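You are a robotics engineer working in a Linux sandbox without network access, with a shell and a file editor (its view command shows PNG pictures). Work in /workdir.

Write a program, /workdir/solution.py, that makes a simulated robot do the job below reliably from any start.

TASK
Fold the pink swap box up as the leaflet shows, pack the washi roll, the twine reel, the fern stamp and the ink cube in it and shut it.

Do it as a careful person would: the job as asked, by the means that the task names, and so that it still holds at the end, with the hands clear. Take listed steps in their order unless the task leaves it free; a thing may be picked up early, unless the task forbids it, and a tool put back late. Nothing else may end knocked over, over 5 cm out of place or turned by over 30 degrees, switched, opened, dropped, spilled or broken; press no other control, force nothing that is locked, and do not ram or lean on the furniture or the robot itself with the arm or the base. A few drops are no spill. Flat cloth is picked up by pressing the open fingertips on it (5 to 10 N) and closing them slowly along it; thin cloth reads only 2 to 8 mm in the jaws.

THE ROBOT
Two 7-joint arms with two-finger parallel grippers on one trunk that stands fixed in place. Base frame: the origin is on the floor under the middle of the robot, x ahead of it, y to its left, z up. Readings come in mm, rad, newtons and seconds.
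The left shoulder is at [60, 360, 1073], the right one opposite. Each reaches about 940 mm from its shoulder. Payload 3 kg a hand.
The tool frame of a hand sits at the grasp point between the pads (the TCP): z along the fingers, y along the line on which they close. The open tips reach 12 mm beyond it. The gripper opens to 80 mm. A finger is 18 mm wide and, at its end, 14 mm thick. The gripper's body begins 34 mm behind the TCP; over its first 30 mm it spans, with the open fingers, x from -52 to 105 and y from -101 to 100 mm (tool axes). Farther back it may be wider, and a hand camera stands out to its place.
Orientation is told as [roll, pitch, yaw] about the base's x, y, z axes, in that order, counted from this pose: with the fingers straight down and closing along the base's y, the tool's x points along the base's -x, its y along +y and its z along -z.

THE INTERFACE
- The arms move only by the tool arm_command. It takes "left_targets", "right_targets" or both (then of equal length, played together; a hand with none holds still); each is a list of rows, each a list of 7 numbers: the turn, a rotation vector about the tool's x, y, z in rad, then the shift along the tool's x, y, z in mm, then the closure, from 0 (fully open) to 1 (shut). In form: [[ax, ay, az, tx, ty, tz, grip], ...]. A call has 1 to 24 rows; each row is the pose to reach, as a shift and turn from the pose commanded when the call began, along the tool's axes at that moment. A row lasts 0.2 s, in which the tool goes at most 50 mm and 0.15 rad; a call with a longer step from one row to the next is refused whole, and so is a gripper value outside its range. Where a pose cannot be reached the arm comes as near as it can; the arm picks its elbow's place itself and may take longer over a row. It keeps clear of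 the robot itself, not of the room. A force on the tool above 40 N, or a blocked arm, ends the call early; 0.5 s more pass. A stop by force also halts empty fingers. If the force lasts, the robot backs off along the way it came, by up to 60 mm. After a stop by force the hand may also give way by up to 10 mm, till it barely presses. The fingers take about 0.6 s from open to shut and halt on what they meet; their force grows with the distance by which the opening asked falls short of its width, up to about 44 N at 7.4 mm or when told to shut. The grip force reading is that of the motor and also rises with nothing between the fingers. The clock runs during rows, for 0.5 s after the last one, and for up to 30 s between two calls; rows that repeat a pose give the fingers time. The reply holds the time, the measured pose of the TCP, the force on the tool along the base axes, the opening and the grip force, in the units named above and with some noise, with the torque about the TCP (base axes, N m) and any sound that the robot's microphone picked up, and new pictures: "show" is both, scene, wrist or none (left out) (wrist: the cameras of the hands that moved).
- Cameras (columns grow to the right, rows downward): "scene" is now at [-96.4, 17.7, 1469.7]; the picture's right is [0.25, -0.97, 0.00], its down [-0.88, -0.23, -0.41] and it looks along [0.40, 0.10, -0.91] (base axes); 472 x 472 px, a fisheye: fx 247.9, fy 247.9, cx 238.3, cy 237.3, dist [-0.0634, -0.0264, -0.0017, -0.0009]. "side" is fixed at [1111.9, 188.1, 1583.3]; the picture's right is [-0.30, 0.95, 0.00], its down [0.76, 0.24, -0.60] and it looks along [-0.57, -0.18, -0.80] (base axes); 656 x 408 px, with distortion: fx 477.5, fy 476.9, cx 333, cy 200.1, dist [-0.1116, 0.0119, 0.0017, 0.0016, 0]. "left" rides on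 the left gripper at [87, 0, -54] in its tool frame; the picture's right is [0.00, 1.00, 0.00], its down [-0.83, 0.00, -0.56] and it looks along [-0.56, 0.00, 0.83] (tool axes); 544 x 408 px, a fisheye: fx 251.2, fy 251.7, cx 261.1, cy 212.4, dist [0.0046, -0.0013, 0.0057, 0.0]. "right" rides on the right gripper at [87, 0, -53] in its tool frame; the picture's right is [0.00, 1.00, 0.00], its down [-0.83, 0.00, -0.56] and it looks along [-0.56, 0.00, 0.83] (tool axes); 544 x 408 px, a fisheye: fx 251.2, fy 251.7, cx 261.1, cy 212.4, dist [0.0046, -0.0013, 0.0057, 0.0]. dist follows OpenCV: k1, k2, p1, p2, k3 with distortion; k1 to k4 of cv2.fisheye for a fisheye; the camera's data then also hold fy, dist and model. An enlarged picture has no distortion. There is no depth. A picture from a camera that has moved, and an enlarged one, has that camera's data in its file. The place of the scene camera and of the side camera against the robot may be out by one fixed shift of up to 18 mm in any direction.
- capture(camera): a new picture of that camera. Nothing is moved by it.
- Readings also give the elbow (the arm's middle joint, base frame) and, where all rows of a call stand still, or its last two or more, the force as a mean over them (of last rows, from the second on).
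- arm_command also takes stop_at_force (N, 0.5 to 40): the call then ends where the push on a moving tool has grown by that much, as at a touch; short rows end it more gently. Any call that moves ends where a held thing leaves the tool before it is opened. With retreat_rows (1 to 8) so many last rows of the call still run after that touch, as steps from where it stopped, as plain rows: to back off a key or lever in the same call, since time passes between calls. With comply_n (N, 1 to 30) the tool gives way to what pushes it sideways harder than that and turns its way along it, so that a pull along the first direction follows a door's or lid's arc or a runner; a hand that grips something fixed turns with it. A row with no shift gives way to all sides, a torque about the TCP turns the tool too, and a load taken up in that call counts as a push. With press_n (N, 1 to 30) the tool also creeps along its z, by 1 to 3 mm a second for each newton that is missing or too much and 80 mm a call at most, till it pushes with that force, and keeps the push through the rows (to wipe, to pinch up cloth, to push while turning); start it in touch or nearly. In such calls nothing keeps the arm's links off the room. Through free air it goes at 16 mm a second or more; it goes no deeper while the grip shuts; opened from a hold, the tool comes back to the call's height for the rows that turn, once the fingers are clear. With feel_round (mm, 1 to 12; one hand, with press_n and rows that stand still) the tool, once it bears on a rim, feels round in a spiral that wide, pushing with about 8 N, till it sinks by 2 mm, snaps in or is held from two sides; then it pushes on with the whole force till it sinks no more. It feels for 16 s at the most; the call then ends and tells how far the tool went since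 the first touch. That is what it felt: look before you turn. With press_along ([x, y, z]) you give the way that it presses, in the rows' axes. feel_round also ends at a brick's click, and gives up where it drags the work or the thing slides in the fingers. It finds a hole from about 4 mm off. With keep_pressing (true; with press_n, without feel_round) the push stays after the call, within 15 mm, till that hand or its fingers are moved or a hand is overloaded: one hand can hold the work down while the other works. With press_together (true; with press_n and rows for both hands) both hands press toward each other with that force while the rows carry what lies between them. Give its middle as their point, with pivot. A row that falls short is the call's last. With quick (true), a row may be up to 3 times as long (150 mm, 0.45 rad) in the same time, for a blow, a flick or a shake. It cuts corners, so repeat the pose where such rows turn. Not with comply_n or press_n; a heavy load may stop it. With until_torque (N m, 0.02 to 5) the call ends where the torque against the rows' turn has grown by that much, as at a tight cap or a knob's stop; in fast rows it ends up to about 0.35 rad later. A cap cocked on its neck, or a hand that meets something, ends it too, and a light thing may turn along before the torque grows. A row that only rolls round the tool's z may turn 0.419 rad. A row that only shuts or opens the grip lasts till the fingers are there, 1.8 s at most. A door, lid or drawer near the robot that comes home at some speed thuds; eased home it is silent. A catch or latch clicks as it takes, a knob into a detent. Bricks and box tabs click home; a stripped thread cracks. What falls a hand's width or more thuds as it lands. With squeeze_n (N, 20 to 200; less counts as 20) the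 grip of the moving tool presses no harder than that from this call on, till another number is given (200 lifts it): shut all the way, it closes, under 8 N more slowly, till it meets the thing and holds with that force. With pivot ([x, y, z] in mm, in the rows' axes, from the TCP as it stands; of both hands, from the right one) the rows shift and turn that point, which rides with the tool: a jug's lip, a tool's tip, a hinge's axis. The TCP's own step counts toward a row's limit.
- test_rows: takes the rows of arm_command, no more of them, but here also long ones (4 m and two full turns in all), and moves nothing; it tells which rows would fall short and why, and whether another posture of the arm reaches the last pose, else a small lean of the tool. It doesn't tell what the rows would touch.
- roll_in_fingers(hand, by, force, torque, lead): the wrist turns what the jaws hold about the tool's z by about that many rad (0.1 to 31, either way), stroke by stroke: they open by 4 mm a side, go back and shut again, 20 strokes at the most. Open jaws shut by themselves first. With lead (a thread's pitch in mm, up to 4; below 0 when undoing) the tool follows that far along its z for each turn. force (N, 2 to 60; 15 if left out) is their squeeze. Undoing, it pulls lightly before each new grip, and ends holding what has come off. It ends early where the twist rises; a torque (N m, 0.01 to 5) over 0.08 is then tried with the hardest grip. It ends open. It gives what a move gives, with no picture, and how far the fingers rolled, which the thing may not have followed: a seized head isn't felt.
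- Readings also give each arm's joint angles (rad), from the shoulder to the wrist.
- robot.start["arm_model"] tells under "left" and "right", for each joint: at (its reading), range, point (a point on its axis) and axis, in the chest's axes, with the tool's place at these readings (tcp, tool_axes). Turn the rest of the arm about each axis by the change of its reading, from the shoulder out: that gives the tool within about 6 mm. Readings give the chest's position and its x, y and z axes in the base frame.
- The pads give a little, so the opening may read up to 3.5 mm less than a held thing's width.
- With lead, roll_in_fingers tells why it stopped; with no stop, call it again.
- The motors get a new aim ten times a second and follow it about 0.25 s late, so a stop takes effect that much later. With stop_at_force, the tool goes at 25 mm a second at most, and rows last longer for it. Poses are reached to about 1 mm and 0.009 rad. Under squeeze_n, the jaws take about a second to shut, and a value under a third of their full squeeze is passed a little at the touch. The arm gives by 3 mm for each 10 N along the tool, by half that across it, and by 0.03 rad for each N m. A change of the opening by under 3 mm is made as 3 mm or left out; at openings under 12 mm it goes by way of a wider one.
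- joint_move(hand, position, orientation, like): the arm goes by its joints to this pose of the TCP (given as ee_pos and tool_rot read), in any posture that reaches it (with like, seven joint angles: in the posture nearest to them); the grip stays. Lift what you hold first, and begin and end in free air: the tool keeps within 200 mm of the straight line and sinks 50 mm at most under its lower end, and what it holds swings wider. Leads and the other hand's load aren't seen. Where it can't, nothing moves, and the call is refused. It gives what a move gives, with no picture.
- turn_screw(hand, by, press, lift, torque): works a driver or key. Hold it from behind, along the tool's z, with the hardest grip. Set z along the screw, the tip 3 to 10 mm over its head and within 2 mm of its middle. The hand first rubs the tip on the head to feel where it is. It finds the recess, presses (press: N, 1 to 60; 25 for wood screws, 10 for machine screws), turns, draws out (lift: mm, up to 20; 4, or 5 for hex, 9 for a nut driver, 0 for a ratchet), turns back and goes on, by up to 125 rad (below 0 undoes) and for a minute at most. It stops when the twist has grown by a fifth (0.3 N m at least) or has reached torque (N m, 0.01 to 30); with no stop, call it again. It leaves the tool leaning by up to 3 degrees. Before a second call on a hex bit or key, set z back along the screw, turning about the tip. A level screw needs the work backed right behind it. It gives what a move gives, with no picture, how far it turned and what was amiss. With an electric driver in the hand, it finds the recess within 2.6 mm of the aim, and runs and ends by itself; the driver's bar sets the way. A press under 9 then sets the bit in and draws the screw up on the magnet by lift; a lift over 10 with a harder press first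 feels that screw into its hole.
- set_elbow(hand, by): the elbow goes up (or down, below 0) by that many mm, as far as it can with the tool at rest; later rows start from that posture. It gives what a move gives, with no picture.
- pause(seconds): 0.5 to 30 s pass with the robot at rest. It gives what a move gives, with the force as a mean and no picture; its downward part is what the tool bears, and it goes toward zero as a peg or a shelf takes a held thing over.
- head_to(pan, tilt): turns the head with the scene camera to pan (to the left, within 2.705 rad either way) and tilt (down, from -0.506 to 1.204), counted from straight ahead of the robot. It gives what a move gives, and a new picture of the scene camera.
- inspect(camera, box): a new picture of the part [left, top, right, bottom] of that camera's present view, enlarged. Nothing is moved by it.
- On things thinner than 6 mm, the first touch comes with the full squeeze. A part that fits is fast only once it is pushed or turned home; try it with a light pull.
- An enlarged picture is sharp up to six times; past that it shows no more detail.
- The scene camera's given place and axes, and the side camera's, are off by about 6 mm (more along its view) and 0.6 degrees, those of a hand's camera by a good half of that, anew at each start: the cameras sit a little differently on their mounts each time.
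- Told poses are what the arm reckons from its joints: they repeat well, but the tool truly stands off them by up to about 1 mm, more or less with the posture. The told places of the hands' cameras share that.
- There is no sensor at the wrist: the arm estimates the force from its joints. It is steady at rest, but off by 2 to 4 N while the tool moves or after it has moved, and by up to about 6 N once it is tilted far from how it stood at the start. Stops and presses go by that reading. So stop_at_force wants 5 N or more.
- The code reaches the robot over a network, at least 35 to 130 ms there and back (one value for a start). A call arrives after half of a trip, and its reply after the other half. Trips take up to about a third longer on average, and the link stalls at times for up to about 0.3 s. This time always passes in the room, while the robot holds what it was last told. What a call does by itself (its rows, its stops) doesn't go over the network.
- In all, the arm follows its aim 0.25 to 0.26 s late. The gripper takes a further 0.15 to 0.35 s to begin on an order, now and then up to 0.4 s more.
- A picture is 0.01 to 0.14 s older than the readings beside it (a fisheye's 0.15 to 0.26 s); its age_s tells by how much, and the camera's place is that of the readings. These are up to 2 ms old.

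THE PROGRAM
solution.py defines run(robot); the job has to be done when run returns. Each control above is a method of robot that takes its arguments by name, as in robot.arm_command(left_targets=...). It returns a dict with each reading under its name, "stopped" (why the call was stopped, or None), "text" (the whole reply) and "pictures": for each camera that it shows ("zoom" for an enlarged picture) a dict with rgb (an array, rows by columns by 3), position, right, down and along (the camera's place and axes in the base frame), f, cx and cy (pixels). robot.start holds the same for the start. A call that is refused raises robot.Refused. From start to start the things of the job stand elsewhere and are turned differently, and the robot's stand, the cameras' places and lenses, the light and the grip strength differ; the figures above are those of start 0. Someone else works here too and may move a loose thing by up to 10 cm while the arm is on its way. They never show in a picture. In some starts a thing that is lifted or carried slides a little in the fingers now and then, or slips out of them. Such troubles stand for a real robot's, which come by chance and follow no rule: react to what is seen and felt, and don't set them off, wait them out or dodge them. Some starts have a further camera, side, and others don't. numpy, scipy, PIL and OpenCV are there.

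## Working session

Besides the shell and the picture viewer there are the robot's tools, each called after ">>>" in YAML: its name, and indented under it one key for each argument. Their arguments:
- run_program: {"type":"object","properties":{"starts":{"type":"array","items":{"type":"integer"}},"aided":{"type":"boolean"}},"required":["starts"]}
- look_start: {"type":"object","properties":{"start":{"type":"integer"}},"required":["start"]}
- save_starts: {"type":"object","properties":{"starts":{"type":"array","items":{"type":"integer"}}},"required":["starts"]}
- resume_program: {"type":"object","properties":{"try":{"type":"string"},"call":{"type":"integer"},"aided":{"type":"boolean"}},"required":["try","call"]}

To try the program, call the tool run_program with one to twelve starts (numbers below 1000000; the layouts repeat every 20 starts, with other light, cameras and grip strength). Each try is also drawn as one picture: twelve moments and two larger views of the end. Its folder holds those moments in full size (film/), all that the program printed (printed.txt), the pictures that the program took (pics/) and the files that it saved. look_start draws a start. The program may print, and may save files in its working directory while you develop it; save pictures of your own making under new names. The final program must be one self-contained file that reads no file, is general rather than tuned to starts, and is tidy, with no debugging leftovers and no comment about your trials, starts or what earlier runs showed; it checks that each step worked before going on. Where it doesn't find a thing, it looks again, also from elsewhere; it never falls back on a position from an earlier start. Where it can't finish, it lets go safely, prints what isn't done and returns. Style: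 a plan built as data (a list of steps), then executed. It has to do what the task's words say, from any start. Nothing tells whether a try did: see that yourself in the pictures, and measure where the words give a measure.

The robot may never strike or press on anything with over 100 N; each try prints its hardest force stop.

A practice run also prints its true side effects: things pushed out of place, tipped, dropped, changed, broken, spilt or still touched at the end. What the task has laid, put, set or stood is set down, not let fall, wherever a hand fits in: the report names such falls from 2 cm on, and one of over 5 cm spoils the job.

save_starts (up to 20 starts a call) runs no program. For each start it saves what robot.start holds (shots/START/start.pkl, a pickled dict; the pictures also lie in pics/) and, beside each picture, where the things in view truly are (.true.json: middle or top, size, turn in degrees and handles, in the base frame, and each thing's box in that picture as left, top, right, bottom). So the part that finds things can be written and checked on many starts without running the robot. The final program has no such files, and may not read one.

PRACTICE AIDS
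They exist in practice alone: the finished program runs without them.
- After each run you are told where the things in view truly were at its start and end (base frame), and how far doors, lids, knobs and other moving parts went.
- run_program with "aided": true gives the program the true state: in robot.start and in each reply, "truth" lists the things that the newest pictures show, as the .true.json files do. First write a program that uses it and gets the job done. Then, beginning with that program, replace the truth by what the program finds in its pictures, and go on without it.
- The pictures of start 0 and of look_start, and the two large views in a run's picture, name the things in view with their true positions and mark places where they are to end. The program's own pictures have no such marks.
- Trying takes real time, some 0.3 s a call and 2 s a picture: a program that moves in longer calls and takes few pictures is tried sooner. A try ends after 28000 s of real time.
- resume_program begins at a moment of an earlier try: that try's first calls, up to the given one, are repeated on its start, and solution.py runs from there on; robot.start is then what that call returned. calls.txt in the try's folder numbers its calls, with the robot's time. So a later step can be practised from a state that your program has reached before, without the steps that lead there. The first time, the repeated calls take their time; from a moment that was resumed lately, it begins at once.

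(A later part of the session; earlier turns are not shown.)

```bash
cd /workdir && sed -n 1521,1930p solution.py
```

```text
    rising = [behind_lid(job, a, 0, np.interp(a, (0, 20, 50), (167, 165, 130))) for a in (5, *span(10, 90, 10))]
    rising += [behind_lid(job, 90, a, 130) for a in (10, 18, 25)]
    arms.go('left', *rising, step=14, dwell=2)
    arms.pause(4)
    arms.go('left', *rising[:3:-1], behind_lid(job, 32, 0, 130), job.pose((0, 330, 130), attitude(-90, 0, 40)), step=20)

    def inside(angle):
        point = (0, FLOOR_Y + 150 * cos(angle) - 12 * sin(angle), 6 + 150 * sin(angle))
        return job.pose(point, attitude(-90, 0, np.interp(angle, (0, 50), (10, 0))))

    job.go('left', (0, 310, 225), attitude(-90, 0, 6))
    job.go('left', (0, 150, 225), attitude(-90))
    arms.go('left', *map(inside, (62, 50, 40, 30, 20, 10, 0)), step=14, dwell=2)
    arms.go('left', *map(inside, (10, 20, 30, 40)), step=20)
    free_front_wall(job)


GRIP_HEIGHT = 10                            # of the fingertips over an item's foot; just clears the tray's rim
HOVER = 48                                  # over the grip, while the hand looks at the item
SWEEP = 40                                  # round the middle of a held item, with the fingers
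CLEARANCE = 11                              # under a held item, which may slide down a little
HEADROOM = 40                               # under the shut lid


def hang(spot):
    """How far an item reaches below the fingertips at most. One that leans is gripped just under its middle."""
    return spot.height / 2 - 6 if spot.axes is None else GRIP_HEIGHT


def room_for(job, item, pose):
    """How far the open jaws at a pose round an item stay from the walls and from the other goods."""
    across = np.linspace(-1, 1, 13) * (pose.width / 2 + FINGER_THICKNESS)
    points = pose.position + np.array(list(product((-9, 0, 9), across))) @ pose.axes[:, :2].T
    gaps = [other.gap_to(points[:, :2]).min() for other in job.sight.others(item) if other.top > pose.tip[2] - 2]
    if job.sight.table + RIM > pose.tip[2] - 2:
        out = abs(job.sight.in_box_frame(points) - (0, 1)).max(axis=1)
        gaps.append(71 - out.max() if job.sight.is_in_box(pose.position) else out.min() - 83)
    return min(gaps, default=np.inf)


def best_hold(job, spot):
    """The pose of the open jaws, square on an item's faces, that leaves the fingers most room."""
    tips = max(spot.top - spot.height + hang(spot), job.sight.table + FOOT + GRIP_HEIGHT)

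    def hold(yaw, play, aside):
        x, y, _ = spot.middle + turn(z=yaw)[:, 0] * aside
        return Pose(vec(x, y, tips + TIP[2]), attitude(yaw), spot.width(yaw) + play)

    def worth(yaw, play, aside):
        room = min(room_for(job, spot.item, hold(yaw, play, aside)), play / 2)
        return room - abs(aside) / 2 - spot.width(yaw) / 3 - abs(yaw - 90) / 100

    square_on = [yaw for yaw in span(0, 180, 1.5)
                 if spot.width(yaw) < min(spot.width(yaw - 1.5), spot.width(yaw + 1.5)) + 0.1]
    options = product(square_on, (16, 10, 6), (-6, 0, 6) if spot.axes is None else (0,))
    return hold(*max(options, key=lambda option: worth(*option)))


def hover_over(job, item):
    """Brings the open right hand over an item, and looks until the item is seen right below it."""
    sight = job.sight
    for _ in range(4):
        spot = sight.spots[item.name]
        above = best_hold(job, spot).raised(HOVER)._replace(width=FULL_OPENING)
        job.arms.fly('right', above, max(job.arms.aim['right'].tip[2], above.tip[2]))
        if sight.confirm(sight.view('right'), item) or spot.axes is None:
            return sight.spots[item.name]
        search_for(job, [each for each in ITEMS if each.name not in job.placed])
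    raise Trouble(f'the {item.name} does not stay in its place')


def pick_up(job, spot):
    """Closes the jaws on an item that lies below the hand. Returns the hand's pose."""
    arms, hold = job.arms, best_hold(job, spot)
    arms.go('right', hold.raised(HOVER), dwell=3)
    if not arms.go('right', hold, stop_at_force=8):
        raise Trouble(f'the fingers met something beside the {spot.item.name}')
    arms.jaws('right', 0, squeeze_n=20)
    least = spot.item.height if spot.axes is None else spot.width(hold.yaw)
    job.missed = not least - 5 < arms.opening('right') < spot.width(hold.yaw) + 8
    if job.missed:
        raise Trouble(f'the {spot.item.name} is not in the jaws')
    arms.carrying = True
    return hold._replace(width=None)


def carry(job, spot, goal, ground):
    """Takes the held item over a pose, no higher than what lies below asks for, so that a slip does little harm."""
    sight = job.sight
    poses = [job.arms.aim['right'], goal]
    if sight.is_in_box(poses[0].position) != sight.is_in_box(goal.position):      # keeps away from the corners
        poses.insert(1, job.pose((0, FRONT_MIDDLE, 0), attitude((poses[0].yaw + goal.yaw) / 2)))
    turns = [vec(*pose.position[:2], pose.yaw) for pose in poses]
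    stops = np.vstack([turns[0]] + [np.linspace(a, b, int(np.linalg.norm((b - a)[:2]) / 20) + 2)[1:]
                                    for a, b in zip(turns, turns[1:])])
    to_wall = abs((abs(sight.in_box_frame(stops)) - (FLOOR_X, FLOOR_Y)).max(axis=1))
    below = sight.table + np.maximum(RIM * (to_wall < SWEEP), ground)
    for other in sight.others(spot.item):
        near = other.gap_to(stops[:, :2]) < SWEEP
        below[near] = np.maximum(below[near], other.top)
    heights = maximum_filter1d(below, 3) + CLEARANCE + hang(spot) + TIP[2]
    job.arms.go('right', *(Pose(vec(x, y, z), attitude(yaw)) for (x, y, yaw), z in zip(stops, heights)),
                step=25, dwell=1)
    job.arms.settle('right')


def set_down(job, spot, pose, ground=TRAY_RIM):
    """Carries the held item over ground of this height to a pose, lowers it until it stands and lets go of it."""
    arms = job.arms
    carry(job, spot, pose, ground)
    job.before_touching()
    arms.go('right', pose.raised(4 - hang(spot)), stop_at_force=8)
    if arms.measured('right').position[2] > pose.position[2] + 14:
        raise Trouble(f'the {spot.item.name} met something on its way down')
    arms.carrying = False
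    arms.jaws('right', min(arms.opening('right') + (20 if spot.axes is None else 7), FULL_OPENING))
    arms.go('right', pose.raised(HOVER), step=15, squeeze_n=200)


def move_item(job, spot, place, yaw=None):
    """Picks an item up and sets it down at a place, or back where it was if something is in the way."""
    hold = pick_up(job, spot)
    yaw = hold.yaw if yaw is None else wrap(yaw, hold.yaw if spot.item.period else 100, 180)
    try:
        set_down(job, spot, Pose(vec(*place[:2], job.sight.table + CARD + hang(spot) + TIP[2]), attitude(yaw)))
    except Trouble as trouble:
        job.untouched = False
        if 'left the tool' in str(trouble):
            job.arms.carrying = False
            job.sight.spots[spot.item.name] = Spot(spot.item, job.arms.measured('right').position)
        else:
            job.rise('right', RIM + 2 * CLEARANCE + hang(spot))
            set_down(job, spot, hold, RIM + CLEARANCE)      # the walls may stand anywhere by now
        raise
    middle = vec(*place[:2], job.sight.table + FOOT + spot.height / 2)
    job.sight.spots[spot.item.name] = spot.moved(middle - spot.middle, yaw - hold.yaw)


def topple(job, spot):
    """Tips an item that stands on its edge over toward the middle of the tray."""
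    way = spot.axes[:2, 2] * np.sign(spot.axes[:, 2] @ (job.sight.tray_middle - spot.middle))
    yaw = wrap(np.degrees(np.arctan2(way[1], way[0])) + 90, 90, 180)
    top = Pose(vec(*spot.middle[:2], spot.top - 8 + TIP[2]), attitude(yaw), 0)
    behind = top.shifted(*-way * (spot.item.height / 2 + 23))
    job.arms.jaws('right', 0)
    job.arms.go('right', behind.raised(25), dwell=1)
    if not job.arms.go('right', behind, stop_at_force=8):
        raise Trouble(f'the fingers met something beside the {spot.item.name}')
    job.arms.go('right', top.shifted(*way * (spot.item.height - 16)), step=4, dwell=2)


def draw_inward(job, spot):
    """Draws an item out of a corner under the shut fingertips, while the left hand pins the lid."""
    x, y = job.sight.in_box_frame(spot.middle)
    rear = np.clip(1.25 * y, -56, 56)       # held there, it slides rather than tips
    job.press('left', (0, 200, 6), attitude(-90), 22, 76)
    job.press('right', (x, rear, spot.middle[2] - job.sight.table + 15), attitude(90), 7, 0, keep=False, doubt=15)
    way = turn(z=job.sight.place[2]) @ (-0.15 * x, -0.5 * y, 0)
    job.arms.go('right', job.arms.aim['right'].shifted(*way[:2]), step=4, dwell=2)
    job.let_go()


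def pack(job, item):
    """Sets an item down in its corner of the box. One that leans or stands too tall is laid flat on the tray first."""
    sight = job.sight
    job.placed.discard(item.name)
    if not job.attempt:
        sight.watch(item)
    elif job.missed or not sight.trace(item):
        job.missed = False
        search_for(job, [item])
    spot = hover_over(job, item)
    if not job.attempt:
        sight.watch(item)                   # again, since someone may have moved it
    if job.attempt % 2 and sight.is_in_box(spot.middle) and room_for(job, item, best_hold(job, spot)) < 3:
        draw_inward(job, spot)
    elif spot.height < HEADROOM:
        yaw = 90 if spot.rolls else item.slot_yaw       # so that it cannot roll into the way of a wing
        move_item(job, spot, job.pose((*item.slot, 0), FINGERS_DOWN).position, yaw + sight.place[2])
        job.arms.jaws('right', FULL_OPENING)
        if sight.confirm(sight.view('right'), item):
            job.placed.add(item.name)
    elif spot.axes is None or np.linalg.norm(spot.middle - sight.home) > 45:
        move_item(job, spot, sight.home)
    else:
        topple(job, spot)


def on_lid(lid, reach, off):
    """The y and z of a point reach from the lid's crease and off its outside, with the back wall up."""
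    return vec(FLOOR_Y - reach * sin(lid) + off * cos(lid), CARD / 2 + WALL + reach * cos(lid) + off * sin(lid))


RIDGE_X = 19.0                              # where a left finger leads the lid, so that the other meets the far wing


def push_lid_over(job):
    """Pushes the lid up and over from behind with one left finger while the right hand pins the front wall."""
    one_finger, x = (0, -(FULL_OPENING + FINGER_THICKNESS) / 2, 12), RIDGE_X - FINGER_THICKNESS / 2
    back, lid, low = job.angle['back wall'], job.angle['lid'], attitude(-90, 0, 25)
    end = FLOOR_Y + WALL * cos(back) + LID_LENGTH * cos(back + lid)
    lying = back + lid < 35
    if lying:
        job.fly('left', (x, end + 40, 60), low, one_finger, FULL_OPENING)
    job.press('right', (0, FRONT_MIDDLE - 1, RIM), attitude(90, 0, -30), 15, 56, by=(8, 0, 12))
    if lying:
        job.go('left', (x, end + 40, 7), low, one_finger)
        job.go('left', (x, end + 6, 7), low, one_finger, step=10)
    way = [(a, 0, np.interp(a, (5, 50), (139, 130))) for a in (5, *span(10, 90, 10))]
    way += [(90, 10, 130), (90, 20, 132), (90, 30, 134), (90, 38, 136)]
    job.arms.go('left', *(behind_lid(job, *w, x, one_finger) for w in way if w[0] + w[1] > back + lid - 30),
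                step=12, dwell=2)


def guide_wings_in(job):
    """Brings the lid over, squeezes both wings inward and lowers them between the sides."""
    arms, near = job.arms, attitude(33, -30, -10)

    def astride(lid, width, roll=30, lean=5):
        """One left finger holds the lid's ridge down; the other crosses the far wing's front edge."""
        point = on_lid(lid, LID_LENGTH, 0) + (-1, 1.6)
        return job.pose((RIDGE_X, *point), attitude(-93, roll, lean), (0, -width / 2, 12), width)

    def beside(lid, out):
        """The right fingers stand outside the near wing."""
        corner = (*np.sign(near[0, :2]) * (FINGER_WIDTH / 2, FINGER_THICKNESS), 12)
        return job.pose((-out, *on_lid(lid, 122, -17)), near, corner, 0)

    def release(lid):
        arms.move({'left': [astride(lid, 74, 27)], 'right': [beside(lid, 92)]}, step=5, dwell=2)
        job.go('right', (-120, -130, CRUISE), attitude(50, -10, -10))

    def give_up(lid, reason):
        """Lets the lid rise along its arc, so that it does not kick the box away."""
        release(lid)
        arms.go('left', *(astride(a, 74, np.interp(a, (20, 40), (0, 27)), np.interp(a, (0, 40), (30, 5)))
                          for a in span(lid, -10, 5)), step=6)
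        job.go('left', (40, 170, 240), attitude(-90, 0, 20), width=FULL_OPENING)
        job.go('left', (40, 270, 200), attitude(-90))
        raise Trouble(reason)

    push_lid_over(job)
    arms.go('left', astride(41, 80, 0, 38), astride(41, 80, 0, 15), astride(41, 80, 24), step=6, dwell=1)
    job.rise('right', 62)
    job.go('right', (0, -120, 70), attitude(90, 0, -30))
    job.go('right', (-110, -110, 110), attitude(52, -20, -15), width=0)
    arms.go('right', beside(41, 115), dwell=1)
    arms.settle('right')
    arms.go('right', beside(41, 92), dwell=2)
    slack = arms.force('left') - arms.force('right')
    for width, roll, out in ((70, 27, 79), (55.5, 30, 65)):
        arms.move({'left': [astride(41, width, roll)], 'right': [beside(41, out)]}, step=3, dwell=3)
    if job.attempt == 0 and (arms.force('left') - arms.force('right') - slack)[0] < 3:
        give_up(41, 'the box slipped out from between the fingers')
    free = arms.force('left')[2]
    for angles in ((44, 47), (50, 53), (56, 59, 62)):
        arms.move({'left': [astride(a, 55.5) for a in angles], 'right': [beside(a, 65) for a in angles]},
                  step=4, dwell=2)
        if arms.force('left')[2] > free + 9:
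            give_up(angles[-1], 'the wings have caught on the sides')
    release(62)
    job.rise('left')


def shut_lid(job):
    """Lowers the lid with the left hand while the right one leads the tuck in behind the front wall."""
    arms, guide, corner = job.arms, attitude(90, 0, -38), (-FINGER_WIDTH / 2, 0, 12)

    def cupping(lid):
        """One finger stands behind the back wall, the other lies on the lid."""
        behind = vec(FLOOR_Y + CARD / 2 + 0.5, 33)
        points = np.array([on_lid(lid, reach, CARD / 2) for reach in span(30, 100, 0.1)])
        y, z = behind - points[np.argmin(abs(np.linalg.norm(points - behind, axis=1) - FULL_OPENING))]
        return job.pose((0, *behind), attitude(0, 0, np.degrees(np.arctan2(-z, y))),
                        (0, FULL_OPENING / 2, 12), FULL_OPENING)

    def leading(lid):
        reach, slope = np.interp(lid, (68, 80), (18, 8)), 90 + lid + 98
        point = on_lid(lid, LID_LENGTH, 0) + reach * vec(cos(slope), sin(slope))
        return job.pose((0, *point + CARD / 2 * vec(sin(slope), -cos(slope))), guide, corner)

    now = job.angle['lid']
    first = cupping(now - 4)
    behind = turn(z=job.sight.place[2]) @ (0, 12, 0)
    if now < 80:
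        job.fly('right', (0, -115, 70), guide, corner, width=0)
    arms.fly('left', first._replace(position=first.position + 2 * behind + 50 * UP), job.sight.table + CRUISE)
    job.before_touching()
    arms.go('left', first._replace(position=first.position + behind), first, step=8)
    if now < 80:
        now = max(now, 68)
        arms.go('left', cupping(now), step=5, dwell=1)
        job.go('right', (0, -100, 66), guide, corner)
        arms.go('right', leading(now), step=4, dwell=2)
        angles = span(now, 81, 3)[1:]
        arms.move({'left': [cupping(a) for a in angles], 'right': [leading(a) for a in angles]}, step=2, dwell=2)
        arms.go('right', job.pose((0, -100, 75), guide, corner), job.pose((0, -150, 110), guide, corner))
    for lid in (85, 90, 94):
        arms.go('left', cupping(lid), step=3, dwell=2)
        if arms.force('left')[2] > 18:
            break
    last = arms.aim['left']
    arms.go('left', last._replace(position=last.position + behind / 2 + 8 * UP), step=5)


# ---------------------------------------------------------------------------------------------- the plan

@dataclass(frozen=True)
class Step:
    """A piece of the work: it is tried until the look that follows it shows that it is done."""
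    name: str
    act: Callable
    arguments: tuple = ()
    goal: dict = field(default_factory=dict)        # crease: its lowest, usual and highest angle when done
    check: Callable = lambda job, *arguments: True  # what else has to hold
    also_moves: tuple = ()                          # further creases that the step may bend
    needs: Optional['Step'] = None                  # what is seen to before each try
    tries: int = 3
    then_look: bool = True

    def is_done(self, job):
        return (all(low <= job.angle[crease] <= high for crease, (low, _, high) in self.goal.items())
                and self.check(job, *self.arguments))


SIDES = ('far side', 'near side')
FAR_EARS, NEAR_EARS = ('far front ear', 'far back ear'), ('near front ear', 'near back ear')
FRONT_EARS, BACK_EARS = zip(FAR_EARS, NEAR_EARS)
WINGS = ('far wing', 'near wing')
LID = ('back wall', 'lid')
UPRIGHT, TURNED_IN = (74, 85, 120), (40, 55, 110)


def blank_at(station, slack=1.0):
    return Step('slide the blank into place', drag_blank, (station,), check=partial(Job.stands_at, slack=slack),
                tries=7)


def box_at(station, slack=1.0):
    return Step('slide the box into place', move_box, (station,), check=partial(Job.stands_at, slack=slack),
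                also_moves=LID)


EARS_IN_REACH = Step('bring the back ears within reach', drag_blank, ('ears',), check=Job.within_reach, tries=5)
STRIP_OVER_EDGE = Step("bring the front over the table's edge", drag_blank, ('blank',), check=Job.overhangs, tries=7)

PLAN = [
    Step('find the blank and the table', survey, check=Job.knows_table, then_look=False),
    Step('find the goods', find_tray, check=Job.knows_goods, tries=2),
    Step('fold the far side up', fold_flap, ('far side',), {'far side': UPRIGHT},
         also_moves=FAR_EARS, needs=blank_at('blank')),
    Step('fold the near side up', fold_flap, ('near side',), {'near side': UPRIGHT},
         also_moves=NEAR_EARS, needs=blank_at('blank', 3)),
    Step('fold the front ears in', fold_ears, ('front',), dict.fromkeys(FRONT_EARS, UPRIGHT),
         also_moves=SIDES, needs=blank_at('blank', 4)),
    Step('fold the back ears in', fold_ears, ('back',), dict.fromkeys(BACK_EARS, UPRIGHT),
         also_moves=SIDES, needs=EARS_IN_REACH),
    Step('square the sides', square_sides, (), dict.fromkeys(SIDES, (78, 85, 100)), needs=EARS_IN_REACH),
    Step('raise the front wall', raise_front_wall, (), {'front wall': (30, 49, 100), 'wall top': (-10, 42, 120)},
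         check=Job.strip_is_creased, also_moves=('inner wall',), needs=STRIP_OVER_EDGE),
    Step('roll the front wall over', lock_front_wall, (), {'front wall': (45, 89, 120)},
         check=Job.wall_is_rolled, also_moves=SIDES, tries=4),
    Step('press its tabs home', seat_front_wall, check=Job.tabs_are_home, tries=5),
    Step('raise the back wall', raise_back_wall, check=Job.back_is_creased, also_moves=LID, needs=box_at('lid')),
    Step('fold the far wing in', fold_flap, ('far wing',), {'far wing': TURNED_IN},
         also_moves=LID, needs=box_at('lid')),
    Step('fold the tuck in', fold_flap, ('tuck',), {'tuck': (76, 96, 135)}, also_moves=LID, needs=box_at('lid', 1.5)),
    Step('fold the near wing in', fold_flap, ('near wing',), {'near wing': TURNED_IN},
         also_moves=('tuck',) + LID, needs=box_at('wing', 1.5)),
    *(Step(f'pack the {item.name}', pack, (item,), check=Job.holds, needs=box_at('goods', 1.5), tries=10)
      for item in ITEMS),
    box_at('shutting'),
    Step('press the front wall level again', seat_front_wall, check=Job.tabs_are_home),
    Step('bring the lid over, wings inside', guide_wings_in, (),
         {'back wall': (78, 90, 100), 'lid': (50, 61, 100), **dict.fromkeys(WINGS, (72, 87, 135))}),
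    Step('shut the lid, tuck inside', shut_lid, (), {'lid': (80, 91, 102), 'back wall': (82, 90, 100)},
         check=Job.lid_is_level),
]


def carry_out(job, step):
    """Tries a step until it is done. Returns whether it is."""
    for attempt in range(step.tries):
        if step.is_done(job) or step.needs and not carry_out(job, step.needs):
            break
        job.attempt = attempt
        try:
            step.act(job, *step.arguments)
        except Trouble as trouble:
            print(f'Trouble in "{step.name}": {trouble}')
            job.let_go()
        if step.then_look:
            job.look((*step.goal, *step.also_moves), {crease: usual for crease, (_, usual, _) in step.goal.items()})
    return step.is_done(job)


def run(robot):
    job, remaining = Job(robot), list(PLAN)
    try:
        while remaining and carry_out(job, remaining[0]):
            remaining.pop(0)
    except (Trouble, robot.Refused) as trouble:
        print(f'Cannot go on: {trouble}')
        job.let_go()
    if remaining:
        print('Not done: ' + '; '.join(step.name for step in remaining))
    else:
        print('The box is folded, packed and shut.')
```

>>> run_program:
  starts: [630000,641121,652242,663363,674484,685605,696726,707847,718968,730089]

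```text
start 630000: the program ran to its end; ended at 1106 s after 651 calls; force stops 0; side effects: none; picture: runs/116_start630000/film.png
truly, at the start (base frame, mm): pink swap box middle [646.0, 144.0, 761.0], turned -1.0 degrees; washi roll middle [679.0, -223.0, 774.0], turned -100.0 degrees; pink swap box inside top [646.0, 146.0, 763.0], turned -1.0 degrees; twine reel middle [665.0, -301.0, 779.0], turned -100.0 degrees; fern stamp middle [601.0, -209.0, 775.0], turned -96.0 degrees; ink cube middle [587.0, -287.0, 774.0], turned -105.0 degrees; pink swap box left front ear middle [550.0, 42.0, 761.0], turned to -0.0 degrees (shut 90.0, open 0.0); pink swap box left side middle [551.0, 145.0, 761.0], turned to 0.0 degrees (shut 90.0, open 0.0); pink swap box front wall middle [645.0, 43.0, 761.0], turned to -0.0 degrees (shut 90.0, open 0.0); pink swap box wall top middle [645.0, 19.0, 761.0], turned to 0.0 degrees (shut 90.0, open 0.0); pink swap box inner wall middle [645.0, -6.0, 761.0], turned to 0.0 degrees (shut 90.0, open 0.0); pink swap box left back ear middle [552.0, 245.0, 761.0], turned to 0.0 degrees (shut 90.0, open 0.0); cream goods tray middle [633.0, -255.0, 766.0], turned -100.0 degrees; pink swap box back wall middle [647.0, 245.0, 761.0], turned to -0.0 degrees (shut 90.0, open 0.0); pink swap box right front ear middle [741.0, 40.0, 761.0], turned to -0.0 degrees (shut 90.0, open 0.0); pink swap box right side middle [742.0, 143.0, 761.0], turned to 0.0 degrees (shut 90.0, open 0.0)
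truly, at the end (base frame, mm): pink swap box middle [586.0, 138.0, 761.0], turned -4.0 degrees; washi roll middle [563.0, 177.0, 773.0], turned -40.0 degrees; pink swap box inside top [586.0, 140.0, 763.0], turned -4.0 degrees; twine reel middle [621.0, 173.0, 778.0], turned -169.0 degrees; fern stamp middle [614.0, 109.0, 774.0], turned 175.0 degrees; ink cube middle [555.0, 117.0, 773.0], turned 175.0 degrees; pink swap box wall top middle [580.0, 62.0, 805.0], turned to 90.2 degrees (shut 90.0, open 0.0); pink swap box front wall middle [580.0, 59.0, 783.0], turned to 89.3 degrees (shut 90.0, open 0.0); pink swap box inner wall middle [580.0, 66.0, 783.0], turned to 88.9 degrees (shut 90.0, open 0.0); pink swap box right front ear middle [627.0, 59.0, 783.0], turned to 89.5 degrees (shut 90.0, open 0.0); pink swap box lid flap middle [581.0, 71.0, 782.0], turned to 95.3 degrees (shut 90.0, open 0.0); pink swap box left front ear middle [533.0, 66.0, 783.0], turned to 89.5 degrees (shut 90.0, open 0.0); pink swap box lid middle [586.0, 142.0, 801.0], turned to 91.8 degrees (shut 90.0, open 0.0); pink swap box back wall middle [592.0, 217.0, 783.0], turned to 90.6 degrees (shut 90.0, open 0.0); pink swap box right back ear middle [642.0, 210.0, 783.0], turned to 90.0 degrees (shut 90.0, open 0.0); pink swap box left back ear middle [542.0, 217.0, 783.0], turned to 90.0 degrees (shut 90.0, open 0.0)
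truly, parts that move: pink swap box left front ear turns from 90 (shut) to 0 (open) degrees: -0 at the start, -13.8 to 150.7 on the way, 89.5 at the end; pink swap box left side turns from 90 (shut) to 0 (open) degrees: 0 at the start, 0 to 141 on the way, 89.3 at the end; pink swap box front wall turns from 90 (shut) to 0 (open) degrees: -0 at the start, -0 to 90.8 on the way, 89.3 at the end; pink swap box wall top turns from 90 (shut) to 0 (open) degrees: 0 at the start, 0 to 98.1 on the way, 90.2 at the end; pink swap box inner wall turns from 90 (shut) to 0 (open) degrees: 0 at the start, 0 to 108.5 on the way, 88.9 at the end; pink swap box left back ear turns from 90 (shut) to 0 (open) degrees: 0 at the start, -13.8 to 151.9 on the way, 90 at the end; pink swap box back wall turns from 90 (shut) to 0 (open) degrees: -0 at the start, -1.1 to 90.6 on the way, 90.6 at the end; pink swap box right front ear turns from 90 (shut) to 0 (open) degrees: -0 at the start, -12.5 to 152.7 on the way, 89.5 at the end
The box is folded, packed and shut.

start 641121: the program ran to its end; ended at 1122 s after 640 calls; force stops 0; side effects: none; picture: runs/116_start641121/film.png
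truly, at the start (base frame, mm): pink swap box middle [557.0, 241.0, 761.0], turned 14.0 degrees; washi roll middle [585.0, -164.0, 774.0], turned -177.0 degrees; pink swap box inside top [557.0, 243.0, 763.0], turned 14.0 degrees; twine reel middle [505.0, -168.0, 779.0], turned -177.0 degrees; fern stamp middle [581.0, -84.0, 775.0], turned -173.0 degrees; ink cube middle [501.0, -88.0, 774.0], turned 178.0 degrees; pink swap box back wall middle [533.0, 339.0, 761.0], turned to -0.0 degrees (shut 90.0, open 0.0); pink swap box left back ear middle [440.0, 315.0, 761.0], turned to 0.0 degrees (shut 90.0, open 0.0); pink swap box left side middle [464.0, 218.0, 761.0], turned to 0.0 degrees (shut 90.0, open 0.0); pink swap box right back ear middle [625.0, 361.0, 761.0], turned to 0.0 degrees (shut 90.0, open 0.0); box leaflet middle [765.0, 300.0, 883.0], turned -90.0 degrees; pink swap box right side middle [650.0, 264.0, 761.0], turned to 0.0 degrees (shut 90.0, open 0.0); pink swap box lid middle [510.0, 432.0, 761.0], turned to 0.0 degrees (shut 90.0, open 0.0); cream goods tray middle [543.0, -126.0, 766.0], turned -177.0 degrees; pink swap box front wall middle [581.0, 143.0, 761.0], turned to -0.0 degrees (shut 90.0, open 0.0); pink swap box left lid wing middle [426.0, 413.0, 761.0], turned to 0.0 degrees (shut 90.0, open 0.0)
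truly, at the end (base frame, mm): pink swap box middle [523.0, 139.0, 761.0], turned -4.0 degrees; washi roll middle [494.0, 177.0, 773.0], turned -116.0 degrees; pink swap box inside top [523.0, 140.0, 763.0], turned -4.0 degrees; twine reel middle [555.0, 175.0, 778.0], turned 114.0 degrees; fern stamp middle [551.0, 111.0, 774.0], turned 175.0 degrees; ink cube middle [489.0, 117.0, 773.0], turned 86.0 degrees; pink swap box wall top middle [518.0, 63.0, 805.0], turned to 90.2 degrees (shut 90.0, open 0.0); pink swap box front wall middle [517.0, 59.0, 783.0], turned to 89.3 degrees (shut 90.0, open 0.0); pink swap box inner wall middle [518.0, 67.0, 783.0], turned to 88.9 degrees (shut 90.0, open 0.0); pink swap box right front ear middle [565.0, 60.0, 783.0], turned to 89.5 degrees (shut 90.0, open 0.0); pink swap box left front ear middle [471.0, 66.0, 783.0], turned to 89.5 degrees (shut 90.0, open 0.0); pink swap box lid flap middle [518.0, 74.0, 781.0], turned to 102.1 degrees (shut 90.0, open 0.0); cream goods tray middle [543.0, -126.0, 766.0], turned -177.0 degrees; pink swap box lid middle [523.0, 143.0, 801.0], turned to 92.0 degrees (shut 90.0, open 0.0); pink swap box back wall middle [528.0, 217.0, 783.0], turned to 90.6 degrees (shut 90.0, open 0.0); pink swap box left back ear middle [478.0, 218.0, 783.0], turned to 90.0 degrees (shut 90.0, open 0.0)
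truly, parts that move: pink swap box back wall turns from 90 (shut) to 0 (open) degrees: -0 at the start, -1.1 to 90.6 on the way, 90.6 at the end; pink swap box left back ear turns from 90 (shut) to 0 (open) degrees: 0 at the start, -14.1 to 152.5 on the way, 90 at the end; pink swap box left side turns from 90 (shut) to 0 (open) degrees: 0 at the start, 0 to 141.1 on the way, 89.3 at the end; pink swap box right back ear turns from 90 (shut) to 0 (open) degrees: 0 at the start, -12.5 to 150.5 on the way, 90 at the end; pink swap box right side turns from 90 (shut) to 0 (open) degrees: 0 at the start, 0 to 140.3 on the way, 89.3 at the end; pink swap box lid turns from 90 (shut) to 0 (open) degrees: 0 at the start, -0.4 to 92 on the way, 92 at the end; pink swap box front wall turns from 90 (shut) to 0 (open) degrees: -0 at the start, -0 to 90.7 on the way, 89.3 at the end; pink swap box left lid wing turns from 90 (shut) to 0 (open) degrees: 0 at the start, 0 to 106.1 on the way, 87.4 at the end
The box is folded, packed and shut.

start 652242: the program ran to its end; ended at 1077 s after 645 calls; force stops 0; side effects: none; picture: runs/116_start652242/film.png
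truly, at the start (base frame, mm): pink swap box middle [637.0, 154.0, 761.0], turned -6.0 degrees; washi roll middle [589.0, -65.0, 774.0], turned -3.0 degrees; pink swap box inside top [637.0, 155.0, 763.0], turned -6.0 degrees; twine reel middle [669.0, -69.0, 779.0], turned -3.0 degrees; fern stamp middle [585.0, -145.0, 775.0], turned 1.0 degrees; ink cube middle [665.0, -149.0, 774.0], turned -8.0 degrees; pink swap box left side middle [542.0, 164.0, 761.0], turned to 0.0 degrees (shut 90.0, open 0.0); pink swap box back wall middle [648.0, 254.0, 761.0], turned to -0.0 degrees (shut 90.0, open 0.0); pink swap box left back ear middle [553.0, 263.0, 761.0], turned to 0.0 degrees (shut 90.0, open 0.0); pink swap box right side middle [732.0, 143.0, 761.0], turned to 0.0 degrees (shut 90.0, open 0.0); pink swap box front wall middle [627.0, 53.0, 761.0], turned to -0.0 degrees (shut 90.0, open 0.0); pink swap box right back ear middle [743.0, 243.0, 761.0], turned to 0.0 degrees (shut 90.0, open 0.0); pink swap box left front ear middle [531.0, 61.0, 761.0], turned to -0.0 degrees (shut 90.0, open 0.0); pink swap box wall top middle [624.0, 29.0, 761.0], turned to 0.0 degrees (shut 90.0, open 0.0); pink swap box lid middle [658.0, 349.0, 761.0], turned to 0.0 degrees (shut 90.0, open 0.0); pink swap box left lid wing middle [573.0, 361.0, 761.0], turned to 0.0 degrees (shut 90.0, open 0.0)
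truly, at the end (base frame, mm): pink swap box middle [586.0, 147.0, 761.0], turned -4.0 degrees; washi roll middle [560.0, 185.0, 773.0], turned 58.0 degrees; pink swap box inside top [587.0, 148.0, 763.0], turned -4.0 degrees; twine reel middle [619.0, 182.0, 778.0], turned -74.0 degrees; fern stamp middle [613.0, 119.0, 774.0], turned -3.0 degrees; ink cube middle [553.0, 127.0, 773.0], turned -95.0 degrees; pink swap box wall top middle [581.0, 71.0, 805.0], turned to 90.0 degrees (shut 90.0, open 0.0); pink swap box front wall middle [580.0, 68.0, 783.0], turned to 89.3 degrees (shut 90.0, open 0.0); pink swap box inner wall middle [581.0, 75.0, 783.0], turned to 89.0 degrees (shut 90.0, open 0.0); pink swap box left front ear middle [534.0, 75.0, 783.0], turned to 89.5 degrees (shut 90.0, open 0.0); pink swap box lid flap middle [581.0, 80.0, 782.0], turned to 96.1 degrees (shut 90.0, open 0.0); pink swap box right front ear middle [628.0, 67.0, 783.0], turned to 89.5 degrees (shut 90.0, open 0.0); cream goods tray middle [627.0, -107.0, 766.0], turned -3.0 degrees; pink swap box lid middle [587.0, 151.0, 802.0], turned to 91.5 degrees (shut 90.0, open 0.0); pink swap box back wall middle [593.0, 225.0, 783.0], turned to 90.6 degrees (shut 90.0, open 0.0); pink swap box left back ear middle [543.0, 226.0, 783.0], turned to 90.0 degrees (shut 90.0, open 0.0)
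truly, parts that move: pink swap box left side turns from 90 (shut) to 0 (open) degrees: 0 at the start, 0 to 139.5 on the way, 89.3 at the end; pink swap box back wall turns from 90 (shut) to 0 (open) degrees: -0 at the start, -1.1 to 90.6 on the way, 90.6 at the end; pink swap box left back ear turns from 90 (shut) to 0 (open) degrees: 0 at the start, -10.7 to 152.4 on the way, 90 at the end; pink swap box right side turns from 90 (shut) to 0 (open) degrees: 0 at the start, 0 to 141.2 on the way, 89.3 at the end; pink swap box front wall turns from 90 (shut) to 0 (open) degrees: -0 at the start, -0 to 90.7 on the way, 89.3 at the end; pink swap box right back ear turns from 90 (shut) to 0 (open) degrees: 0 at the start, -14.2 to 151.4 on the way, 90 at the end; pink swap box left front ear turns from 90 (shut) to 0 (open) degrees: -0 at the start, -10.7 to 153.1 on the way, 89.5 at the end; pink swap box wall top turns from 90 (shut) to 0 (open) degrees: 0 at the start, 0 to 97.2 on the way, 90 at the end
The box is folded, packed and shut.

start 663363: the program ran to its end; ended at 1039 s after 614 calls; force stops 0; side effects: none; picture: runs/116_start663363/film.png
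truly, at the start (base frame, mm): pink swap box middle [725.0, 219.0, 761.0], turned -1.0 degrees; washi roll middle [655.0, -88.0, 774.0], turned 4.0 degrees; pink swap box inside top [725.0, 221.0, 763.0], turned -1.0 degrees; twine reel middle [735.0, -82.0, 779.0], turned 4.0 degrees; fern stamp middle [661.0, -168.0, 775.0], turned 8.0 degrees; ink cube middle [741.0, -162.0, 774.0], turned -1.0 degrees; pink swap box left front ear middle [628.0, 118.0, 761.0], turned to -0.0 degrees (shut 90.0, open 0.0); pink swap box left side middle [630.0, 221.0, 761.0], turned to 0.0 degrees (shut 90.0, open 0.0); cream goods tray middle [698.0, -125.0, 766.0], turned 4.0 degrees; pink swap box left back ear middle [631.0, 321.0, 761.0], turned to 0.0 degrees (shut 90.0, open 0.0); pink swap box front wall middle [724.0, 119.0, 761.0], turned to -0.0 degrees (shut 90.0, open 0.0); pink swap box wall top middle [723.0, 94.0, 761.0], turned to 0.0 degrees (shut 90.0, open 0.0); pink swap box inner wall middle [723.0, 69.0, 761.0], turned to 0.0 degrees (shut 90.0, open 0.0); pink swap box back wall middle [727.0, 320.0, 761.0], turned to -0.0 degrees (shut 90.0, open 0.0); pink swap box left lid wing middle [642.0, 420.0, 761.0], turned to 0.0 degrees (shut 90.0, open 0.0); pink swap box right front ear middle [819.0, 115.0, 761.0], turned to -0.0 degrees (shut 90.0, open 0.0)
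truly, at the end (base frame, mm): pink swap box middle [636.0, 141.0, 761.0], turned -4.0 degrees; washi roll middle [610.0, 182.0, 773.0], turned 65.0 degrees; pink swap box inside top [636.0, 143.0, 763.0], turned -4.0 degrees; twine reel middle [671.0, 177.0, 778.0], turned -65.0 degrees; fern stamp middle [664.0, 114.0, 774.0], turned -4.0 degrees; ink cube middle [604.0, 121.0, 773.0], turned 86.0 degrees; pink swap box wall top middle [631.0, 65.0, 805.0], turned to 89.9 degrees (shut 90.0, open 0.0); pink swap box front wall middle [630.0, 62.0, 783.0], turned to 89.3 degrees (shut 90.0, open 0.0); pink swap box inner wall middle [631.0, 69.0, 783.0], turned to 89.1 degrees (shut 90.0, open 0.0); pink swap box right front ear middle [678.0, 62.0, 783.0], turned to 89.5 degrees (shut 90.0, open 0.0); pink swap box left front ear middle [584.0, 69.0, 783.0], turned to 89.5 degrees (shut 90.0, open 0.0); pink swap box lid flap middle [631.0, 74.0, 782.0], turned to 95.9 degrees (shut 90.0, open 0.0); cream goods tray middle [698.0, -125.0, 766.0], turned 4.0 degrees; pink swap box lid middle [636.0, 146.0, 802.0], turned to 91.6 degrees (shut 90.0, open 0.0); pink swap box back wall middle [642.0, 220.0, 783.0], turned to 90.6 degrees (shut 90.0, open 0.0); pink swap box right back ear middle [691.0, 213.0, 783.0], turned to 90.0 degrees (shut 90.0, open 0.0)
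truly, parts that move: pink swap box left front ear turns from 90 (shut) to 0 (open) degrees: -0 at the start, -12.9 to 151.6 on the way, 89.5 at the end; pink swap box left side turns from 90 (shut) to 0 (open) degrees: 0 at the start, 0 to 140.5 on the way, 89.3 at the end; pink swap box left back ear turns from 90 (shut) to 0 (open) degrees: 0 at the start, -12.9 to 152 on the way, 90 at the end; pink swap box front wall turns from 90 (shut) to 0 (open) degrees: -0 at the start, -0 to 90.7 on the way, 89.3 at the end; pink swap box wall top turns from 90 (shut) to 0 (open) degrees: 0 at the start, 0 to 97.8 on the way, 89.9 at the end; pink swap box inner wall turns from 90 (shut) to 0 (open) degrees: 0 at the start, 0 to 108.9 on the way, 89.1 at the end; pink swap box back wall turns from 90 (shut) to 0 (open) degrees: -0 at the start, -1 to 90.6 on the way, 90.6 at the end; pink swap box left lid wing turns from 90 (shut) to 0 (open) degrees: 0 at the start, -0.1 to 108.4 on the way, 87.4 at the end
The box is folded, packed and shut.

start 674484: the program ran to its end; ended at 1081 s after 625 calls; force stops 0; side effects: none; picture: runs/116_start674484/film.png
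truly, at the start (base frame, mm): pink swap box middle [580.0, 232.0, 761.0], turned 25.0 degrees; washi roll middle [595.0, -53.0, 774.0], turned -81.0 degrees; pink swap box inside top [580.0, 234.0, 763.0], turned 25.0 degrees; twine reel middle [608.0, -132.0, 779.0], turned -81.0 degrees; fern stamp middle [516.0, -66.0, 775.0], turned -77.0 degrees; ink cube middle [529.0, -145.0, 774.0], turned -86.0 degrees; pink swap box left back ear middle [451.0, 282.0, 761.0], turned to 0.0 degrees (shut 90.0, open 0.0); pink swap box left side middle [494.0, 192.0, 761.0], turned to 0.0 degrees (shut 90.0, open 0.0); cream goods tray middle [562.0, -99.0, 766.0], turned -81.0 degrees; pink swap box back wall middle [538.0, 323.0, 761.0], turned to -0.0 degrees (shut 90.0, open 0.0); pink swap box left lid wing middle [418.0, 376.0, 761.0], turned to 0.0 degrees (shut 90.0, open 0.0); pink swap box left front ear middle [537.0, 98.0, 761.0], turned to -0.0 degrees (shut 90.0, open 0.0); pink swap box lid middle [497.0, 410.0, 761.0], turned to -0.0 degrees (shut 90.0, open 0.0); pink swap box front wall middle [623.0, 141.0, 761.0], turned to -0.0 degrees (shut 90.0, open 0.0); pink swap box right back ear middle [624.0, 363.0, 761.0], turned to 0.0 degrees (shut 90.0, open 0.0); pink swap box right side middle [667.0, 273.0, 761.0], turned to -0.0 degrees (shut 90.0, open 0.0)
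truly, at the end (base frame, mm): pink swap box middle [537.0, 158.0, 761.0], turned -3.0 degrees; washi roll middle [510.0, 197.0, 773.0], turned -19.0 degrees; pink swap box inside top [537.0, 160.0, 763.0], turned -3.0 degrees; twine reel middle [569.0, 195.0, 778.0], turned -149.0 degrees; fern stamp middle [564.0, 131.0, 774.0], turned -3.0 degrees; ink cube middle [504.0, 139.0, 773.0], turned -3.0 degrees; pink swap box wall top middle [532.0, 82.0, 805.0], turned to 90.0 degrees (shut 90.0, open 0.0); pink swap box front wall middle [532.0, 79.0, 783.0], turned to 89.3 degrees (shut 90.0, open 0.0); pink swap box inner wall middle [533.0, 86.0, 783.0], turned to 89.1 degrees (shut 90.0, open 0.0); pink swap box right front ear middle [580.0, 80.0, 783.0], turned to 89.5 degrees (shut 90.0, open 0.0); pink swap box left front ear middle [485.0, 85.0, 783.0], turned to 89.5 degrees (shut 90.0, open 0.0); pink swap box lid flap middle [533.0, 94.0, 783.0], turned to 103.0 degrees (shut 90.0, open 0.0); cream goods tray middle [562.0, -99.0, 766.0], turned -81.0 degrees; pink swap box lid middle [537.0, 163.0, 802.0], turned to 91.3 degrees (shut 90.0, open 0.0); pink swap box back wall middle [542.0, 237.0, 783.0], turned to 90.6 degrees (shut 90.0, open 0.0); pink swap box left back ear middle [492.0, 237.0, 783.0], turned to 90.0 degrees (shut 90.0, open 0.0)
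truly, parts that move: pink swap box left back ear turns from 90 (shut) to 0 (open) degrees: 0 at the start, -16.1 to 152.6 on the way, 90 at the end; pink swap box left side turns from 90 (shut) to 0 (open) degrees: 0 at the start, 0 to 141.7 on the way, 89.2 at the end; pink swap box back wall turns from 90 (shut) to 0 (open) degrees: -0 at the start, -1 to 90.6 on the way, 90.6 at the end; pink swap box left lid wing turns from 90 (shut) to 0 (open) degrees: 0 at the start, 0 to 108 on the way, 87.4 at the end; pink swap box left front ear turns from 90 (shut) to 0 (open) degrees: -0 at the start, -16.2 to 152.6 on the way, 89.5 at the end; pink swap box lid turns from 90 (shut) to 0 (open) degrees: -0 at the start, -0.4 to 91.3 on the way, 91.3 at the end; pink swap box front wall turns from 90 (shut) to 0 (open) degrees: -0 at the start, -0 to 90.7 on the way, 89.3 at the end; pink swap box right back ear turns from 90 (shut) to 0 (open) degrees: 0 at the start, -16.5 to 152.6 on the way, 90 at the end
The box is folded, packed and shut.

start 685605: the program ran to its end; ended at 1186 s after 709 calls; force stops 0; side effects: none; picture: runs/116_start685605/film.png
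truly, at the start (base frame, mm): pink swap box middle [502.0, 80.0, 761.0], turned -1.0 degrees; washi roll middle [419.0, -237.0, 774.0], turned 30.0 degrees; pink swap box inside top [502.0, 82.0, 763.0], turned -1.0 degrees; twine reel middle [488.0, -197.0, 779.0], turned 30.0 degrees; fern stamp middle [459.0, -307.0, 775.0], turned 34.0 degrees; ink cube middle [528.0, -267.0, 774.0], turned 25.0 degrees; pink swap box front wall middle [500.0, -20.0, 761.0], turned to -0.0 degrees (shut 90.0, open 0.0); pink swap box wall top middle [499.0, -45.0, 761.0], turned to 0.0 degrees (shut 90.0, open 0.0); pink swap box left side middle [406.0, 82.0, 761.0], turned to 0.0 degrees (shut 90.0, open 0.0); pink swap box left front ear middle [404.0, -20.0, 761.0], turned to -0.0 degrees (shut 90.0, open 0.0); pink swap box inner wall middle [499.0, -70.0, 761.0], turned to 0.0 degrees (shut 90.0, open 0.0); pink swap box right side middle [598.0, 78.0, 761.0], turned to 0.0 degrees (shut 90.0, open 0.0); pink swap box right front ear middle [595.0, -25.0, 761.0], turned to -0.0 degrees (shut 90.0, open 0.0); pink swap box back wall middle [504.0, 181.0, 761.0], turned to -0.0 degrees (shut 90.0, open 0.0); cream goods tray middle [474.0, -252.0, 766.0], turned 30.0 degrees; pink swap box left back ear middle [409.0, 182.0, 761.0], turned to 0.0 degrees (shut 90.0, open 0.0)
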